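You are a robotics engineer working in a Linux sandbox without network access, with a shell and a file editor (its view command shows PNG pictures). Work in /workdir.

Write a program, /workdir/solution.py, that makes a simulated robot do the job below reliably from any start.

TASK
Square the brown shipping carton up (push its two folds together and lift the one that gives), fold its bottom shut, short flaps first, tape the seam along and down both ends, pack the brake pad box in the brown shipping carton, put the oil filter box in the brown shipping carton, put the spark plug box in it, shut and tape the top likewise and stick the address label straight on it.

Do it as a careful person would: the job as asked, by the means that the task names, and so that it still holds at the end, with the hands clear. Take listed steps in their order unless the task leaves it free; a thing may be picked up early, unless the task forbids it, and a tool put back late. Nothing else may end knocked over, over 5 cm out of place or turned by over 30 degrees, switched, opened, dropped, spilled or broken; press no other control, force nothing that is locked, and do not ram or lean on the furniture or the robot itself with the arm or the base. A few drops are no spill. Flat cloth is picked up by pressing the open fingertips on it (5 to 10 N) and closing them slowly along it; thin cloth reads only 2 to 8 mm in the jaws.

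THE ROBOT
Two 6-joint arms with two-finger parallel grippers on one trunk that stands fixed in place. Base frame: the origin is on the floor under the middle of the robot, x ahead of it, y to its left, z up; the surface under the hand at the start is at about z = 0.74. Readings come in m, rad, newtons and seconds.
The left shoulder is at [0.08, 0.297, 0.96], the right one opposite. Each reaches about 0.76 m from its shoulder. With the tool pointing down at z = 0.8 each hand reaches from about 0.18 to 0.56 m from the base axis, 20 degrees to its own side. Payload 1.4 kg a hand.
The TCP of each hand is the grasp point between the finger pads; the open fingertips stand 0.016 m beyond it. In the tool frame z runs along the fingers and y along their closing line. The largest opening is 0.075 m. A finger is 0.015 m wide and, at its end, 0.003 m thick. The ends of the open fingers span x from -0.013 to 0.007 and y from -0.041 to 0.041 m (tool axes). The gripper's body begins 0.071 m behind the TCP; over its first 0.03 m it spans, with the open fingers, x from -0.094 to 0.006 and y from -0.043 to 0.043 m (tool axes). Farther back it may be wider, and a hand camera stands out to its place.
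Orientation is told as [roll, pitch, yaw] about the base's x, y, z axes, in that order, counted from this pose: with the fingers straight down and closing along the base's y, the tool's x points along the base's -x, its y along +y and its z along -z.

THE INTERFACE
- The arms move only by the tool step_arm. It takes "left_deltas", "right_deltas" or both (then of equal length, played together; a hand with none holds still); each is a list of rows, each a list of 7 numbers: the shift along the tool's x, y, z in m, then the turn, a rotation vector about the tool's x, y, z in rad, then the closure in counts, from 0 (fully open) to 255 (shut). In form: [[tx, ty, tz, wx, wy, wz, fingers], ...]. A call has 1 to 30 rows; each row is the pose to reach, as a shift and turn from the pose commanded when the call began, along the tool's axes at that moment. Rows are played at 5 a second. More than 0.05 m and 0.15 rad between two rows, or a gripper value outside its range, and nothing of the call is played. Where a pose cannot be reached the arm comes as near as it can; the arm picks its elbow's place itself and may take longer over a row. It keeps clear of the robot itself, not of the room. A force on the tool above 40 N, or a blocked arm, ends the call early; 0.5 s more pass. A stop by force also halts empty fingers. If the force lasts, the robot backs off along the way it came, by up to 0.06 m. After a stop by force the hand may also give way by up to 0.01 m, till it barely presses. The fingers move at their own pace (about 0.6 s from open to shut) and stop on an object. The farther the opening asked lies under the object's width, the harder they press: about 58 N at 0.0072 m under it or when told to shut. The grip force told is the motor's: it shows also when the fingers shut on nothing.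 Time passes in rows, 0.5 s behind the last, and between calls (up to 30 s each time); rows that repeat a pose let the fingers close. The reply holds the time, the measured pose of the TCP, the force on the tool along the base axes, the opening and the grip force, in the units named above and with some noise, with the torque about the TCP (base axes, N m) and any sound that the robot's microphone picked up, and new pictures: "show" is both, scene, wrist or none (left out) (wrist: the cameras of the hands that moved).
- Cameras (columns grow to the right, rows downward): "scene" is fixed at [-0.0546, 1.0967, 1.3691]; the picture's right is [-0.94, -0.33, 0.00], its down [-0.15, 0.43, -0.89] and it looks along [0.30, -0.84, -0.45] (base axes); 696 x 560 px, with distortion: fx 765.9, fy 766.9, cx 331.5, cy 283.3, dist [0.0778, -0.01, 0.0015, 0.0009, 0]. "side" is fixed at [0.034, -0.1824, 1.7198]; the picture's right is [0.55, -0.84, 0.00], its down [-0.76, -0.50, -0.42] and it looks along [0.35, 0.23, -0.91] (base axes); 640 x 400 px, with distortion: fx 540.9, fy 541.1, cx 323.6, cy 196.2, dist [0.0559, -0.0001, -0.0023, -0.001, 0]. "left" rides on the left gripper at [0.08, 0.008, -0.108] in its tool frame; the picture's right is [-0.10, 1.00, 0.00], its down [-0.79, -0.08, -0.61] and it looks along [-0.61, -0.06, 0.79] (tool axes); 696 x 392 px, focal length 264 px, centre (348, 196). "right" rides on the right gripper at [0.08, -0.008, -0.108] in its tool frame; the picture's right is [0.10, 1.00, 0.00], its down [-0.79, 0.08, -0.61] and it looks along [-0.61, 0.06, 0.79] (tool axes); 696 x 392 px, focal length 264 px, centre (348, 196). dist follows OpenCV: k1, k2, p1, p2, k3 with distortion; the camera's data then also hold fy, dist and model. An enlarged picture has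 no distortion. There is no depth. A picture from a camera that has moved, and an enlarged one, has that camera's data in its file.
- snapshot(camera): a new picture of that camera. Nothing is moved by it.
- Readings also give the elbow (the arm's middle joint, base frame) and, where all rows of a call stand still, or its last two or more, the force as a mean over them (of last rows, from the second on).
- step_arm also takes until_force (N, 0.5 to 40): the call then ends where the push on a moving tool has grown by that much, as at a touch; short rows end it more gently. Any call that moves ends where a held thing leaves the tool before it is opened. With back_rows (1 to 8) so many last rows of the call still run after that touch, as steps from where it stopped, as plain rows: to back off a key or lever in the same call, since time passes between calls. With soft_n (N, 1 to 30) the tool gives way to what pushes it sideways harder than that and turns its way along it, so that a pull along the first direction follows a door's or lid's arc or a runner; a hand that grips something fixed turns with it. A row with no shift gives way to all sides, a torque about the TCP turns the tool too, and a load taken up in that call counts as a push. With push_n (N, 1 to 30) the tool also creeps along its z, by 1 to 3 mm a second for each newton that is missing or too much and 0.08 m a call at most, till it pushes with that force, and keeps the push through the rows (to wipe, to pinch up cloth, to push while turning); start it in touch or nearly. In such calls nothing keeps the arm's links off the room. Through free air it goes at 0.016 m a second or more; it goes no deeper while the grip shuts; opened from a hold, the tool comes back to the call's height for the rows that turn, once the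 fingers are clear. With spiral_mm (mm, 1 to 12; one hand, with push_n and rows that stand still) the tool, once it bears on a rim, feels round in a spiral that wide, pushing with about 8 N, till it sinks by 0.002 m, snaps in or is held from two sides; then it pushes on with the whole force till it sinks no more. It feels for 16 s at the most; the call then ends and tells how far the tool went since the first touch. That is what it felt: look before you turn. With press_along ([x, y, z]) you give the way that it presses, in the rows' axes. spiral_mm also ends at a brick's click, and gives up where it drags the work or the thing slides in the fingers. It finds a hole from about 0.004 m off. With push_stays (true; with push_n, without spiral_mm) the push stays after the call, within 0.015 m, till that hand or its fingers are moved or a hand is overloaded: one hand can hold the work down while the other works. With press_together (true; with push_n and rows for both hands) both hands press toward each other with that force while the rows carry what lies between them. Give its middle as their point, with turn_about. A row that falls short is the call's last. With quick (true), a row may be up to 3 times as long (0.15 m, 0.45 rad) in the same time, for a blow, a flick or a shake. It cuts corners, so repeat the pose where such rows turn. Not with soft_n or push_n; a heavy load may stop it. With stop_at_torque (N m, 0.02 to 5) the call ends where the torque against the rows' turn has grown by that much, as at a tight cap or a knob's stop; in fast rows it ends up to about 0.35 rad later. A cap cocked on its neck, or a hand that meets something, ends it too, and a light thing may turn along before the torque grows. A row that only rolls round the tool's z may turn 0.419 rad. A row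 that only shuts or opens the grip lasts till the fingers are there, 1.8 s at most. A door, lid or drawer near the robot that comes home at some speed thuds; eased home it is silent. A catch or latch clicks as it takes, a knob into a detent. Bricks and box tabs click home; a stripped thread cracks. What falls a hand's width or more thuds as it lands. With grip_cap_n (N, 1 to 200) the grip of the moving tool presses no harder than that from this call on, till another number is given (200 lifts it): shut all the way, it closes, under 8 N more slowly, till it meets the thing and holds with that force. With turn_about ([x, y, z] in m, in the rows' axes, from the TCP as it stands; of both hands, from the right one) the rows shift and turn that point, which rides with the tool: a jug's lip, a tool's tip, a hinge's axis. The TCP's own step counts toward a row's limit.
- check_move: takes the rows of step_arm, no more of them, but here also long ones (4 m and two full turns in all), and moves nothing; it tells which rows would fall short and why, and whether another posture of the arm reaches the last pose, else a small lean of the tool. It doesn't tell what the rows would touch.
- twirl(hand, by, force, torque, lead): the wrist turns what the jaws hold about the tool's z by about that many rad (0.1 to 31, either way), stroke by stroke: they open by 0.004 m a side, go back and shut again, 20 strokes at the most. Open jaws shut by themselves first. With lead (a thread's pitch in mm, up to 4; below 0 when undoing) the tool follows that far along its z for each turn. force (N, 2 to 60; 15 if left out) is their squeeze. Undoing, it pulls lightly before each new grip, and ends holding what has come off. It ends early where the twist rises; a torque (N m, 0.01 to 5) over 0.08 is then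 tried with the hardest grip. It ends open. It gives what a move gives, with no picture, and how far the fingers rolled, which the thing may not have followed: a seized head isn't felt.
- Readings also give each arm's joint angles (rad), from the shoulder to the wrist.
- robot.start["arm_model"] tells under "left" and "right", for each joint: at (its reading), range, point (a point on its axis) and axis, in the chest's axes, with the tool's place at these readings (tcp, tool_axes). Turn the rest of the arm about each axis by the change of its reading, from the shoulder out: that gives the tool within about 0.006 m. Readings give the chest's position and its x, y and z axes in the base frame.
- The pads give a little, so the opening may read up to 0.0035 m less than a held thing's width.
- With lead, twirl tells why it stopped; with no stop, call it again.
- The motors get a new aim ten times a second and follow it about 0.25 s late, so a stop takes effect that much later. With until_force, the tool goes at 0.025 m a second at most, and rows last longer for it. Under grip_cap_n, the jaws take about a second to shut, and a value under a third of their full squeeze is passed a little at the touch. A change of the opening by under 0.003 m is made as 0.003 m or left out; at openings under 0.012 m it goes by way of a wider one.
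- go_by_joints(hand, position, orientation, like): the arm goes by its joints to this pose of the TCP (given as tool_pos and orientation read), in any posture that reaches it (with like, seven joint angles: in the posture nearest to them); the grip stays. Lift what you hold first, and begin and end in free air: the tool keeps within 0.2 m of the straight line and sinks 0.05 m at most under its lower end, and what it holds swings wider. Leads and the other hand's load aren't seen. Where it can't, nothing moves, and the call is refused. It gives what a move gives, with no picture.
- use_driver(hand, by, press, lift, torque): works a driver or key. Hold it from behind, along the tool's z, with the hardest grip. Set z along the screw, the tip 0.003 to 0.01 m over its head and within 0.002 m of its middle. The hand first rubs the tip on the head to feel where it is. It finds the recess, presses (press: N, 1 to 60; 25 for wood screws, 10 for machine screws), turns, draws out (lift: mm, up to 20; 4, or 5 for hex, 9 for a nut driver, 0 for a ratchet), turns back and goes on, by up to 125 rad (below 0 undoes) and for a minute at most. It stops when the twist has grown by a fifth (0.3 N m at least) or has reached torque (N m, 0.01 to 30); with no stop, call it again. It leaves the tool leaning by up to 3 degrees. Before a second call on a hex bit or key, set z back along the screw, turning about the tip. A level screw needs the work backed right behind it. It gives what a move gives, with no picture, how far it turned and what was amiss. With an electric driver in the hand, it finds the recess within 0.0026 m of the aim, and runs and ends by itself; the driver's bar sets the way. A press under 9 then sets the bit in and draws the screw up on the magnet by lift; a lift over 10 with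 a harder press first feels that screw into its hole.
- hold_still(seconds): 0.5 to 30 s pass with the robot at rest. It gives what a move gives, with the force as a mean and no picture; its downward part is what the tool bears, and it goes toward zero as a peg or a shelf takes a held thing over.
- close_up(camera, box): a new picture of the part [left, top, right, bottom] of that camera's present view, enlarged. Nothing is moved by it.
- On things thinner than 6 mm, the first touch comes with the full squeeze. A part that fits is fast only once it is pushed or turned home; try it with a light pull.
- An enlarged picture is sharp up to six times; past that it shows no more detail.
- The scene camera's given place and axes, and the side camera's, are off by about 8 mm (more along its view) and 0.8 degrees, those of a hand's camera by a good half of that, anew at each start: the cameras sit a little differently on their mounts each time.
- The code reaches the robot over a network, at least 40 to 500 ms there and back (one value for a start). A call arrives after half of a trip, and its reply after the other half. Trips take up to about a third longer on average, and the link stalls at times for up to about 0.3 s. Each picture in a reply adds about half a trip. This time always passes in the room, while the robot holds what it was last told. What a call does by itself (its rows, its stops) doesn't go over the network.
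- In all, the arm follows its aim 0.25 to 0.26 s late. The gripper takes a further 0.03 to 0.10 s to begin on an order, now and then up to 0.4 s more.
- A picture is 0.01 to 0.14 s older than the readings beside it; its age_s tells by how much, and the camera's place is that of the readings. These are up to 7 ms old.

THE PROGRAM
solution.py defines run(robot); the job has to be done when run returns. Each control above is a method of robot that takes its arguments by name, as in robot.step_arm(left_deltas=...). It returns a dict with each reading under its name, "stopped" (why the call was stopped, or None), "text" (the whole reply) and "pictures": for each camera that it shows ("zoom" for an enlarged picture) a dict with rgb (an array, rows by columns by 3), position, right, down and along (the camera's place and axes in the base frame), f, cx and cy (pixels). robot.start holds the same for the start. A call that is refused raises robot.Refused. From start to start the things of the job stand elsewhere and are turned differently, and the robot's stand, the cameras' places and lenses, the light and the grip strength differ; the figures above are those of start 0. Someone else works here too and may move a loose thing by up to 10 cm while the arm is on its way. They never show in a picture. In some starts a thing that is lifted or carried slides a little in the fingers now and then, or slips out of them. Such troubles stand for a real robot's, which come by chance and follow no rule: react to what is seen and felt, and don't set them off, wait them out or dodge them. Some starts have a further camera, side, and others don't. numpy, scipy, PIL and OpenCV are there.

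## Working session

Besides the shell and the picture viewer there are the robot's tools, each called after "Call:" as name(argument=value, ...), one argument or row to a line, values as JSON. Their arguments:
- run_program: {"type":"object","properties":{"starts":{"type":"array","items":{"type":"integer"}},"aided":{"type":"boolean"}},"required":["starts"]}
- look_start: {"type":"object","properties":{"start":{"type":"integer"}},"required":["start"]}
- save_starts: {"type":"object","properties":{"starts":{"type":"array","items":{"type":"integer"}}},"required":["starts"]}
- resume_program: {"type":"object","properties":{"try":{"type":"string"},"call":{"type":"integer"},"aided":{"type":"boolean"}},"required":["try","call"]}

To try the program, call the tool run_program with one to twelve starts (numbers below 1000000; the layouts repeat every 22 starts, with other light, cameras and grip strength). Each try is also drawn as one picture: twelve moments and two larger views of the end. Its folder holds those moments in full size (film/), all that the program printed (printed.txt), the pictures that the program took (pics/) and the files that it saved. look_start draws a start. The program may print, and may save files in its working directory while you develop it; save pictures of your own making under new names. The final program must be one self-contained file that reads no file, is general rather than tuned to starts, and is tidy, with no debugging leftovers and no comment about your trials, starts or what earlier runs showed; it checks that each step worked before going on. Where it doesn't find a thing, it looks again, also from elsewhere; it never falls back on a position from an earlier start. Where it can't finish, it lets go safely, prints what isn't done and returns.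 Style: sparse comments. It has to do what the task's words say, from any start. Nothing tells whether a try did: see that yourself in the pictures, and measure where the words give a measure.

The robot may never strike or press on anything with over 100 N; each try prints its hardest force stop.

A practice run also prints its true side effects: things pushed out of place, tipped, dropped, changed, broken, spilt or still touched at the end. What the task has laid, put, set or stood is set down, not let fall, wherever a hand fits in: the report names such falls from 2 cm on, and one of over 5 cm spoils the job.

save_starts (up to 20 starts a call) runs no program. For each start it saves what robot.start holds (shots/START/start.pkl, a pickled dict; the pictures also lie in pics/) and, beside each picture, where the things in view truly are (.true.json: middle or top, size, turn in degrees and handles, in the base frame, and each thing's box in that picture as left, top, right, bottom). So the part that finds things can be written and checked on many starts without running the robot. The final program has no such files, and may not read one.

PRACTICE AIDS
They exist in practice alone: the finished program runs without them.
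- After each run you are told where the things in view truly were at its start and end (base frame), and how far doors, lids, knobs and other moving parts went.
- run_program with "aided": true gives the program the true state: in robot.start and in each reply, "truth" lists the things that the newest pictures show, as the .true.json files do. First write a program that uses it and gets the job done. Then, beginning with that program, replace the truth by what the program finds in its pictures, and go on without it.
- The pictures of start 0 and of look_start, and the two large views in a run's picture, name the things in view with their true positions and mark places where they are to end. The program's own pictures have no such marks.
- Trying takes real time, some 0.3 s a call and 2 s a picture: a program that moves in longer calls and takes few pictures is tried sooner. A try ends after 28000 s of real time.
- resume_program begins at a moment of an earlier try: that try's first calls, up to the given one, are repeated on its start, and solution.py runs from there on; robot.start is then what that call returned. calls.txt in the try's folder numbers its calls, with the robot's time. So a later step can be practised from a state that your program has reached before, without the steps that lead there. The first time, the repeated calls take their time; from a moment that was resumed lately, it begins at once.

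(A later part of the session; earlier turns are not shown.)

```bash
cd /workdir; ls; head -60 runs/047_start13/printed.txt
```

```text
dev
pics
runs
shots
solution.py
src
start0
tmp
width 0.0217
  STOP 194 stopped in row 5 (left hand): the held thing left the tool; the commanded pose is now the 
#195 held le=[ 3 19  1] re=[ -9  -2 -12]: th=87 fb=48 bt=-4 bb=33 lb=99 rb=90 c=[431 -69 866] yaw=62 turn=90 tilt=-0 FL=[-2  2 21] FR=[ 0  0 -3]
MARK ready 206 t 362.3
#207 -0.119 -0.047 read=[   1 -119  -60] true=[   0 -118  -59]: th=87 fb=48 bt=-5 bb=33 lb=99 rb=90 c=[431 -69 866] yaw=62 turn=90 tilt=-0 FL=[-4  2 20] FR=[ 8 -1 -3]
#208 -0.119 -0.047 read=[   1 -113  -60] true=[  -1 -117  -60]: th=87 fb=48 bt=-5 bb=33 lb=99 rb=90 c=[431 -69 866] yaw=62 turn=90 tilt=-0 FL=[-7  5 21] FR=[ 9 -3 -4]
#209 -0.119 -0.02 read=[   2 -113  -32] true=[   2 -117  -32]: th=87 fb=48 bt=-5 bb=33 lb=99 rb=90 c=[431 -69 866] yaw=62 turn=90 tilt=-0 FL=[-5  3 21] FR=[ 2 -2 -8]
#210 -0.119 -0.002 read=[   0 -115  -11] true=[   0 -118  -11]: th=87 fb=48 bt=-5 bb=33 lb=99 rb=90 c=[431 -69 866] yaw=62 turn=90 tilt=-0 FL=[-7  5 21] FR=[ 4 -1 -7]
#211 -0.117 0.016 read=[   0 -108    8] true=[   1 -108    8]: th=87 fb=48 bt=-5 bb=33 lb=99 rb=90 c=[431 -69 866] yaw=62 turn=90 tilt=-0 FL=[-5  3 20] FR=[ 3 -1 -5]
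#212 -0.1 0.015 read=[ -3 -90   9] true=[ -3 -89  10]: th=87 fb=48 bt=-5 bb=33 lb=99 rb=90 c=[431 -69 866] yaw=62 turn=90 tilt=-0 FL=[-5  3 21] FR=[7 0 0]
#213 -0.097 0.012 read=[ -3 -88   7] true=[ -1 -88  10]: th=87 fb=48 bt=-5 bb=33 lb=99 rb=90 c=[431 -69 866] yaw=62 turn=90 tilt=-0 FL=[-4  3 21] FR=[6 0 6]
#214 -0.07 0.012 read=[ -2 -65   6] true=[ -1 -64   9]: th=87 fb=45 bt=-5 bb=33 lb=99 rb=91 c=[431 -69 866] yaw=62 turn=90 tilt=-0 FL=[-4  3 21] FR=[5 0 4]
#215 -0.04 0.012 read=[-22   1 -36] true=[-20   0 -35]: th=88 fb=32 bt=-6 bb=33 lb=99 rb=94 c=[430 -74 866] yaw=60 turn=90 tilt=0 FL=[-4  2 20] FR=[ 8  2 -1]
#216 -0.01 0.012 read=[-18  29 -42] true=[-16  29 -40]: th=88 fb=39 bt=-6 bb=33 lb=99 rb=90 c=[430 -74 866] yaw=60 turn=90 tilt=-0 FL=[-4  3 21] FR=[7 2 1]
#222 0.02 0.012 read=[-23  23 -46] true=[-21  23 -47]: th=87 fb=38 bb=35 lb=90 rb=94 c=[392 -50 866] yaw=59 turn=90 tilt=0 FL=[4 3 2] FR=[5 2 0]
#223 0.05 0.012 read=[-25  14 -48] true=[-23  17 -49]: th=87 fb=40 bb=38 lb=90 rb=93 c=[374 -19 866] yaw=63 turn=90 tilt=0 FL=[4 3 2] FR=[ 3  3 -2]
#224 0.08 0.012 read=[-23   8 -43] true=[-20  10 -43]: th=87 fb=40 bb=39 lb=90 rb=93 c=[352   5 866] yaw=64 turn=90 tilt=0 FL=[5 3 3] FR=[0 0 0]
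#225 0.096 0.012 read=[-19   8 -35] true=[-17  10 -35]: th=87 fb=40 bb=39 lb=90 rb=93 c=[346  12 866] yaw=64 turn=90 tilt=0 FL=[4 3 2] FR=[ 1  1 -1]
anchor -0.17615568865283457 [-0.8138 -0.4698 -0.342 ]
MARK anchored 231 t 408.7
#232 0.105 0.012 read=[-30 -10  -8] true=[-30  -8  -9]: th=92 fb=22 bb=90 lb=90 rb=90 c=[340  28 867] yaw=62 turn=90 tilt=0 FL=[-1  1 18] FR=[ 1  2 -4]
#233 0.124 0.008 read=[-12   1  23] true=[-10   6  22]: th=92 fb=32 bb=90 lb=90 rb=90 c=[340  28 866] yaw=61 turn=90 tilt=0 FL=[ 1  1 17] FR=[3 3 0]
#234 0.121 -0.008 read=[-37 -24  12] true=[-34 -19  12]: th=92 fb=11 bb=90 lb=90 rb=90 c=[339  27 866] yaw=61 turn=90 tilt=-0 FL=[ 1 -1 18] FR=[ 3  6 -3]
#235 0.121 -0.028 read=[-51 -38  -8] true=[-50 -36  -6]: th=92 bb=90 lb=90 rb=103 c=[339  26 866] yaw=61 turn=90 tilt=-0 FL=[ 4 -1 17] FR=[ 2  1 -1]
#236 0.121 -0.047 read=[-49 -42 -26] true=[-47 -37 -25]: th=92 fb=4 bb=90 lb=90 rb=118 c=[339  26 866] yaw=61 turn=90 tilt=-0 FL=[ 4 -2 17] FR=[1 1 0]
#237 0.135 -0.047 read=[-30   1 -34] true=[-30   4 -34]: th=92 fb=17 bb=90 lb=90 rb=93 c=[339  26 866] yaw=61 turn=90 tilt=0 FL=[ 0  1 17] FR=[-1 -5 -5]
#238 0.16 -0.02 read=[-26  28   4] true=[-25  31   4]: th=92 fb=17 bb=90 lb=93 rb=90 c=[339  27 866] yaw=61 turn=90 tilt=0 FL=[-1  1 16] FR=[-1  0 -8]
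#239 0.19 0.02 read=[-31  64  44] true=[-30  69  44]: th=92 fb=14 bb=90 lb=90 rb=90 c=[339  27 866] yaw=61 turn=90 tilt=0 FL=[ 1  0 16] FR=[ 0  1 -9]
#240 0.21 0.04 read=[-37  83  68] true=[-35  88  68]: th=92 fb=9 bb=90 lb=90 rb=90 c=[339  27 866] yaw=61 turn=90 tilt=0 FL=[-1  0 17] FR=[ 0  1 -8]
MARK taped 252 t 449.8
{'left': ((34, 15), np.float64(-3.058906192641298)), 'right': ((34, 62), np.float64(-1.076548706219278))}
Traceback (most recent call last):
  File "solution.py", line 1756, in run
    job.mover.place(job.turn_spot); job.eyes.look()
    ~~~~~~~~~~~~~~~^^^^^^^^^^^^^^^
  File "solution.py", line 1047, in place
    if self.carry([air[:3], air[3:], [shifted(goal, -0.002 * UP)]]):
       ~~~~~~~~~~^^^^^^^^^^^^^^^^^^^^^^^^^^^^^^^^^^^^^^^^^^^^^^^^^^
  File "solution.py", line 992, in carry
    raise Failed("the hands cannot reach the carton's ends")
<run_path>.Failed: the hands cannot reach the carton's ends
```

```bash
cd /workdir; wc -l src/*.py dev/*.py; cat dev/y4.py; cat dev/b.sh
```

```text
   122 src/a_geom.py
   200 src/b_arm.py
   267 src/c_motion.py
    81 src/d_things.py
   240 src/e_vision.py
    40 src/f_models.py
   118 src/h_move.py
   161 src/i_fold.py
   121 src/j_tape.py
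    85 src/k_pack.py
    57 src/l_label.py
   104 src/y_job.py
    96 dev/core0.py
   179 dev/core1.py
    31 dev/dv.py
    25 dev/e1.py
    34 dev/e10.py
    45 dev/e2.py
    28 dev/e3.py
    16 dev/e4.py
    16 dev/e5.py
    29 dev/e6.py
    45 dev/e7.py
    30 dev/e8.py
    24 dev/e9.py
    18 dev/f1.py
    30 dev/f10.py
    11 dev/f2.py
    24 dev/f3.py
     8 dev/f4.py
    23 dev/f5.py
    39 dev/f6.py
    26 dev/f7.py
    19 dev/f8.py
    23 dev/f9.py
    44 dev/fake.py
    29 dev/g1.py
    11 dev/g2.py
    18 dev/g3.py
    14 dev/g4.py
    19 dev/g5.py
    20 dev/g6.py
    11 dev/g7.py
   151 dev/hooks.py
    24 dev/k0.py
    19 dev/k1.py
    16 dev/k2.py
     9 dev/k3.py
    18 dev/k4.py
     3 dev/k5.py
     2 dev/k6.py
   154 dev/kin.py
    18 dev/lay.py
    13 dev/lg.py
    13 dev/lib.py
    17 dev/mont.py
    37 dev/shape.py
    15 dev/t1.py
    16 dev/t2.py
     7 dev/t3.py
     6 dev/t4.py
    10 dev/tp.py
    16 dev/v1.py
    23 dev/v2.py
     5 dev/v3.py
    36 dev/v4.py
    19 dev/v5.py
    22 dev/v6.py
    19 dev/v7.py
    22 dev/vl.py
    10 dev/x1.py
    16 dev/x10.py
    15 dev/x11.py
    26 dev/x12.py
    27 dev/x13.py
    31 dev/x2.py
    16 dev/x3.py
    14 dev/x4.py
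    23 dev/x5.py
    23 dev/x6.py
    31 dev/x7.py
    37 dev/x8.py
    50 dev/x9.py
    15 dev/y1.py
    12 dev/y2.py
    18 dev/y3.py
    16 dev/y4.py
  3671 total
def run(robot):
    job = begin(robot); body = job.body
    try:
        job.eyes.look()
        job.tape(); job.mark('taped')
        L = job.eyes.carton.level()
        zoom(job, 'scene', apply(L, (0, 0.05, 0.03)), 0.16)
        job.mover.place(job.turn_spot); job.eyes.look()
        job.turn_over(0.079); job.mark('lying')
        zoom(job, 'scene', job.eyes.carton.T[:3, 3], 0.2)
        job.turn_over(0.054); job.mark('upright')
        if job.eyes.carton.T[2, 0] < 0.9: return
        job.folder.spread_short(); job.body.rest(); job.eyes.look(); job.mark('spread')
        for n in GOODS: job.packer.pack(n); job.eyes.look('left')
        job.mark('packed')
    finally: save()
#!/bin/sh
# usage: dev/b.sh experiment.py [state.pkl]
cd /workdir
cat src/[a-y]_*.py dev/hooks.py > solution.py
if [ -n "$2" ]; then python3 -c "import sys,zlib,base64;print('STATE=%r'%base64.b64encode(zlib.compress(open('$2','rb').read())).decode())" >> solution.py; fi
cat $1 >> solution.py
python3 -c "import solution"
```

```bash
cd /workdir; cat src/a_geom.py src/b_arm.py
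```

```text
import itertools
import math
import re

import cv2
import numpy as np
from scipy import ndimage
from scipy.linalg import block_diag
from scipy.sparse.csgraph import dijkstra
from scipy.spatial.transform import Rotation

UP = np.array([0.0, 0.0, 1.0])
DOWN_POSE = np.diag([-1.0, 1.0, -1.0])
SIDES = ("left", "right")
rad = math.radians
deg = math.degrees


def vec(*a):
    return np.array(a, float)


def unit(v):
    v = np.asarray(v, float)
    return v / (np.linalg.norm(v) + 1e-12)


def rot(v):
    return Rotation.from_rotvec(np.asarray(v, float)).as_matrix()


def rotvec(R):
    return Rotation.from_matrix(R).as_rotvec()


def rx(a):
    c, s = math.cos(a), math.sin(a)
    return np.array([[1, 0, 0], [0, c, -s], [0, s, c]])


def ry(a):
    c, s = math.cos(a), math.sin(a)
    return np.array([[c, 0, s], [0, 1, 0], [-s, 0, c]])


def rz(a):
    c, s = math.cos(a), math.sin(a)
    return np.array([[c, -s, 0], [s, c, 0], [0, 0, 1]])


def wrap(a, period=2 * math.pi):
    return (a + period / 2) % period - period / 2


def pose(p=(0, 0, 0), R=None):
    T = np.eye(4)
    T[:3, 3] = p
    if R is not None:
        T[:3, :3] = R
    return T


def inv(T):
    return pose(-T[:3, :3].T @ T[:3, 3], T[:3, :3].T)


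def apply(T, p):
    return np.asarray(p, float) @ T[:3, :3].T + T[:3, 3]


def shifted(T, d):
    return pose(T[:3, 3] + d, T[:3, :3])


def turned(T, point, turn):
    R = rot(turn)
    return pose(point + R @ (T[:3, 3] - point), R @ T[:3, :3])


def blend(A, B, t):
    return pose(A[:3, 3] + t * (B[:3, 3] - A[:3, 3]), rot(t * rotvec(B[:3, :3] @ A[:3, :3].T)) @ A[:3, :3])


def gap(A, B):
    return np.linalg.norm(A[:3, 3] - B[:3, 3]), np.linalg.norm(rotvec(B[:3, :3] @ A[:3, :3].T))


def axes(z, x=None, y=None):
    z = unit(z)
    if y is None:
        y = np.cross(z, x)
    y = unit(y - z * np.dot(y, z))
    return np.column_stack([np.cross(y, z), y, z])


def down(yaw=0.0, pitch=0.0):
    """Fingers down, turned by yaw; a positive pitch lifts them away from the camera's side."""
    return rz(yaw) @ ry(-pitch) @ DOWN_POSE


def heading(angle):
    return vec(math.cos(angle), math.sin(angle), 0)


def azimuth(v):
    return math.atan2(v[1], v[0])


def choose(options, merits_of, enough=1.0):
    """The earliest option whose worst merit is about the best, and that merit."""
    best = None, -math.inf
    for option in options:
        worst = enough
        for merit in merits_of(option):
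            worst = min(worst, merit)
            if worst < best[1] + 0.01:
                break
        else:
            best = option, worst
        if best[1] >= enough:
            break
    return best


# ---------------------------------------------------------------- kinematics

BASE = {"left": vec(0.06, 0.3, 0.96), "right": vec(0.06, -0.3, 0.96)}
SIGN = {"left": 1.0, "right": -1.0}
OTHER = {"left": "right", "right": "left"}
UPPER, FORE, FORE_BEND = 0.264, math.hypot(0.245, 0.06), math.atan2(0.06, 0.245)
WRIST, HAND, OFFSET = 0.074, 0.1663, 0.044
LOW = vec(-2.583, -1.536, 0.035, -1.536, 0.035, -2.059)
HIGH = vec(3.019, 2.059, 3.054, 1.536, 3.107, 2.059)
SLOWNESS = vec(2.0, 1.8, 1.8, 1.4, 1.4, 1.3)
TIP = vec(-0.002, 0, 0.016)
REST = {"left": pose((0.3, 0.36, 1.0), down(rad(-45), 0.1)), "right": pose((0.3, -0.4, 1.0), down(rad(40), 0.1))}


def links(side, q):
    """Shoulder, elbow, wrist and hand joints, the hand joint's axis and the tool's pose, for rows of joint angles."""
    q = np.atleast_2d(q)
    s = SIGN[side]
    yaw, fore = -s * q[:, 0], q[:, 1] + q[:, 2] - FORE_BEND
    pitch = q[:, 1] + q[:, 2] + q[:, 3] - math.pi

    def leaning(a):
        return np.stack([np.sin(a) * np.cos(yaw), np.sin(a) * np.sin(yaw), np.cos(a)], -1)

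    shoulder = BASE[side] + 0.02 * leaning(0 * yaw + math.pi / 2)
    elbow = shoulder + UPPER * leaning(q[:, 1])
    wrist = elbow + FORE * leaning(fore)
    cross = wrist - WRIST * leaning(pitch)
    R = Rotation.from_euler("ZYX", np.stack([yaw, pitch, s * (q[:, 4] - math.pi / 2)], -1))
    R = (R * Rotation.from_euler("z", s * q[:, 5:6])).as_matrix()
    T = np.tile(np.eye(4), (len(q), 1, 1))
    T[:, :3, :3] = R @ DOWN_POSE
    T[:, :3, 3] = cross + R @ vec(-OFFSET, 0, -HAND)
    return shoulder, elbow, wrist, cross, leaning(pitch + math.pi / 2), T


def tool(side, q):
    return links(side, q)[-1][0]


def solve(side, T):
    """Joint angles for a tool pose, and how far (rad) they stay inside the arm's limits."""
    s = SIGN[side]
    R = T[:3, :3]
    c = T[:3, 3] - OFFSET * R[:, 0] - HAND * R[:, 2] - BASE[side]
    yaw = math.atan2(c[1], c[0])
    M = rz(-yaw) @ R @ DOWN_POSE
    pitch = math.atan2(M[0, 2], M[2, 2])
    roll = -math.asin(max(-1.0, min(1.0, M[1, 2])))
    spin = math.atan2(M[1, 0], M[1, 1])
    r = math.hypot(c[0], c[1]) - 0.02 + WRIST * math.sin(pitch)
    h = c[2] + WRIST * math.cos(pitch)
    d = math.hypot(r, h)
    cosine = (d * d - UPPER ** 2 - FORE ** 2) / (2 * UPPER * FORE)
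    bend = math.acos(max(-1.0, min(1.0, cosine)))
    lean = math.atan2(r, h) - math.atan2(FORE * math.sin(bend), UPPER + FORE * math.cos(bend))
    elbow = bend + FORE_BEND
    q = vec(-s * yaw, lean, elbow, wrap(pitch - lean - elbow + math.pi), math.pi / 2 + s * roll, s * spin)
    return q, min((q - LOW).min(), (HIGH - q).min(), (UPPER + FORE - d) * 12)


def jacobian(side, q):
    """How the TCP shifts and turns with each joint."""
    T = links(side, q + 1e-5 * np.eye(7, 6, -1))[-1]
    D = T[1:, :3, :3] @ T[0, :3, :3].T
    return np.vstack([(T[1:, :3, 3] - T[0, :3, 3]).T, D[:, 2, 1], D[:, 0, 2], D[:, 1, 0]]) / 1e-5


def tip_at(point, R, at=TIP):
    return pose(point - R @ at, R)


def eased(side, T):
    """The pose, leant toward the shoulder just enough for the wrist to reach it."""
    axis = np.cross(UP, unit((BASE[side] - T[:3, 3]) * (1, 1, 0)))
    options = [turned(T, T[:3, 3], angle * axis) for angle in np.arange(0, 0.6, 0.05)]
    return max(options, key=lambda P: min(solve(side, P)[1], 0.1))


# ---------------------------------------------------------------- shapes and free paths

TABLE = 0.74
FINGER = np.array([(-0.006, 0.003, 0.013, 0.003), (0.003, 0.003, 0.013, 0.003),
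                   (-0.008, 0.004, 0.003, 0.004), (0.002, 0.004, 0.003, 0.004),
                   (-0.009, 0.006, -0.01, 0.006), (0, 0.006, -0.01, 0.006),
                   (-0.012, 0.009, -0.024, 0.009), (-0.003, 0.009, -0.024, 0.009),
                   (-0.018, 0.013, -0.04, 0.013), (-0.007, 0.013, -0.04, 0.013),
                   (-0.035, 0.016, -0.056, 0.016), (-0.01, 0.016, -0.056, 0.016)]
                  + [(x, y, -0.068, 0.011) for x in (-0.083, -0.06, -0.035, -0.005) for y in (0.011, 0.028)])
PALM = np.array([(x, y, -0.084, 0.014) for x in np.linspace(-0.08, -0.008, 4) for y in np.linspace(-0.032, 0.032, 4)]
                + [(-OFFSET, 0, z, 0.032) for z in (-0.115, -0.145, -0.175)]
                + [(-0.083, 0, -0.11, 0.015), (0.087, 0, -0.117, 0.025)]
                + [(x, 0, -0.126, 0.009) for x in (0.005, 0.025, 0.045, 0.065)])
FIXED = {"table": (pose((0.8, 0, TABLE - 0.5)), vec(0.7, 1.2, 0.5)),
         "platform": (pose((-0.05, 0, 0.845)), vec(0.215, 0.44, 0.035)),
         "post": (pose((-0.02, 0, 1.3)), vec(0.05, 0.05, 0.45)),
         "left base": (pose((0.06, 0.3, 0.93)), vec(0.055, 0.05, 0.07)),
         "right base": (pose((0.06, -0.3, 0.93)), vec(0.055, 0.05, 0.07))}


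def hand_balls(width):
    finger = FINGER + (0, width / 2, 0, 0)
    return np.vstack([finger, finger * (1, -1, 1, 1), PALM])


def poking(point, R, way, width=0.0):
    """The tool pose whose fingertips meet, at this point, a surface that lies across the way."""
    balls = hand_balls(width)
    balls = balls[balls[:, 2] > 0.01]
    weights = np.exp(balls[:, :3] @ (way @ R) / 0.002)
    return tip_at(point - 0.003 * way, R, weights @ balls[:, :3] / weights.sum())


def arm_balls(side, q, carried, whole=False):
    """Centres and radii of balls that cover the arm and the balls that ride with the tool."""
    shoulder, elbow, wrist, cross, axis, T = links(side, q)
    P = [cross + 0.06 * axis, (cross + wrist) / 2 + 0.035 * axis, wrist]
    P += [elbow + t * (wrist - elbow) for t in (0, 0.2, 0.4, 0.6, 0.8)]
    radii = [0.038, 0.035, 0.038, 0.048, 0.043, 0.038, 0.035, 0.035]
    if whole:
        P += [shoulder + t * (elbow - shoulder) for t in (0.2, 0.4, 0.6, 0.8)]
        radii += [0.04] * 4
    hand = carried[:, :3] @ T[:, :3, :3].transpose(0, 2, 1) + T[:, None, :3, 3]
    return np.concatenate([hand, np.stack(P, 1)], 1), np.r_[carried[:, 3], radii]


def box_distance(points, box):
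    T, half = box
    out = np.abs(T[:3, :3].T @ (points - T[:3, 3]).reshape(-1, 3).T) - half[:, None]
    return (np.sqrt((np.maximum(out, 0) ** 2).sum(0)) + np.minimum(out.max(0), 0)).reshape(points.shape[:-1])


def ball_distance(points, radii, others, other_radii):
    square = (points ** 2).sum(-1)[..., None] + (others ** 2).sum(-1)[..., None, :] - 2 * points @ others.swapaxes(-1, -2)
    return (np.sqrt(np.abs(square)) - radii[:, None] - other_radii).min((-1, -2))


def duration(q0, q1):
    return float(np.linalg.norm((q1 - q0) * SLOWNESS))


def between(q0, q1):
    return q0 + np.linspace(0, 1, 2 + int(duration(q0, q1) / 0.09))[:, None] * (q1 - q0)


def free_path(side, q0, q1, room):
    """Joint waypoints round the obstacles; room gives the distance to each of them for rows of joint angles."""
    ends = room(np.array([q0, q1]))
    if ends[1].min() < -0.004:
        return None
    rng = np.random.default_rng(0)

    def clearance(a, b):
        Q = between(a, b)
        distances = room(Q)
        excused = np.minimum(*(end - 0.004 + 0.025 * np.abs(Q - q).sum(1)[:, None] ** 2 for end, q in zip(ends, (q0, q1))))
        return np.where(distances > excused, 1, distances).min()

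    def roomy(poses, margin):
        Q = np.array([q for q, slack in (solve(side, T) for T in poses) if slack > 0.06]).reshape(-1, 6)
        return list(Q[room(Q).min(1) > margin]) if len(Q) else []

    ways = [unit(way) for way in itertools.product((0, -1, 1), (0, -1, 1), (1, 0)) if any(way)]
    for margin in (0.035, 0.027, 0.018, 0.01):
        if clearance(q0, q1) > margin:
            return [q0, q1]
        nodes, edges = [q0, q1, *roomy([REST[side]], margin)], {(0, 1): False}
        for k, T in enumerate((tool(side, q0), tool(side, q1))):
            near = roomy([*links(side, nodes[k] + rng.normal(0, 0.2, (40, 6)))[-1],
                          *(shifted(T, reach * way) for reach in (0.05, 0.1, 0.16) for way in (*ways, -T[:3, 2]))], margin + 0.005)
            for q in itertools.islice((q for q in near[::-1] if clearance(nodes[k], q) > margin), 8):
                edges[k, len(nodes)] = True
                nodes.append(q)
        for _ in range(3):
            cost = np.linalg.norm((np.array(nodes)[:, None] - nodes) * SLOWNESS, axis=2) + 0.3
            for k in np.flatnonzero(ends.min(1) < margin):
                cost[k] = cost[:, k] = [cost[k, j] * edges.get((k, j), False) for j in range(len(nodes))]
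            for edge, free in edges.items():
                cost[edge] = cost[edge[::-1]] = cost[edge] * free
            for _ in range(70):
                before = dijkstra(cost, indices=1, return_predecessors=True)[1]
                if before[0] < 0:
                    break
                path = [0]
                while path[-1] != 1:
                    path.append(before[path[-1]])
                for edge in map(tuple, map(sorted, itertools.pairwise(path))):
                    if edge not in edges:
                        edges[edge] = clearance(nodes[edge[0]], nodes[edge[1]]) > margin
                    if not edges[edge]:
                        cost[edge] = cost[edge[::-1]] = 0
                        break
                else:
                    return [nodes[i] for i in path]
            middles = links(side, q0 + rng.uniform(0, 1, (50, 1)) * (q1 - q0))[-1]
            nodes += roomy([pose(T[:3, 3] + rng.normal((0, 0.04 * SIGN[side], 0.1), 0.07), rot(rng.normal(0, 0.15, 3)) @ T[:3, :3])
                            for T in middles], margin + 0.02)[:10]
    return None
```

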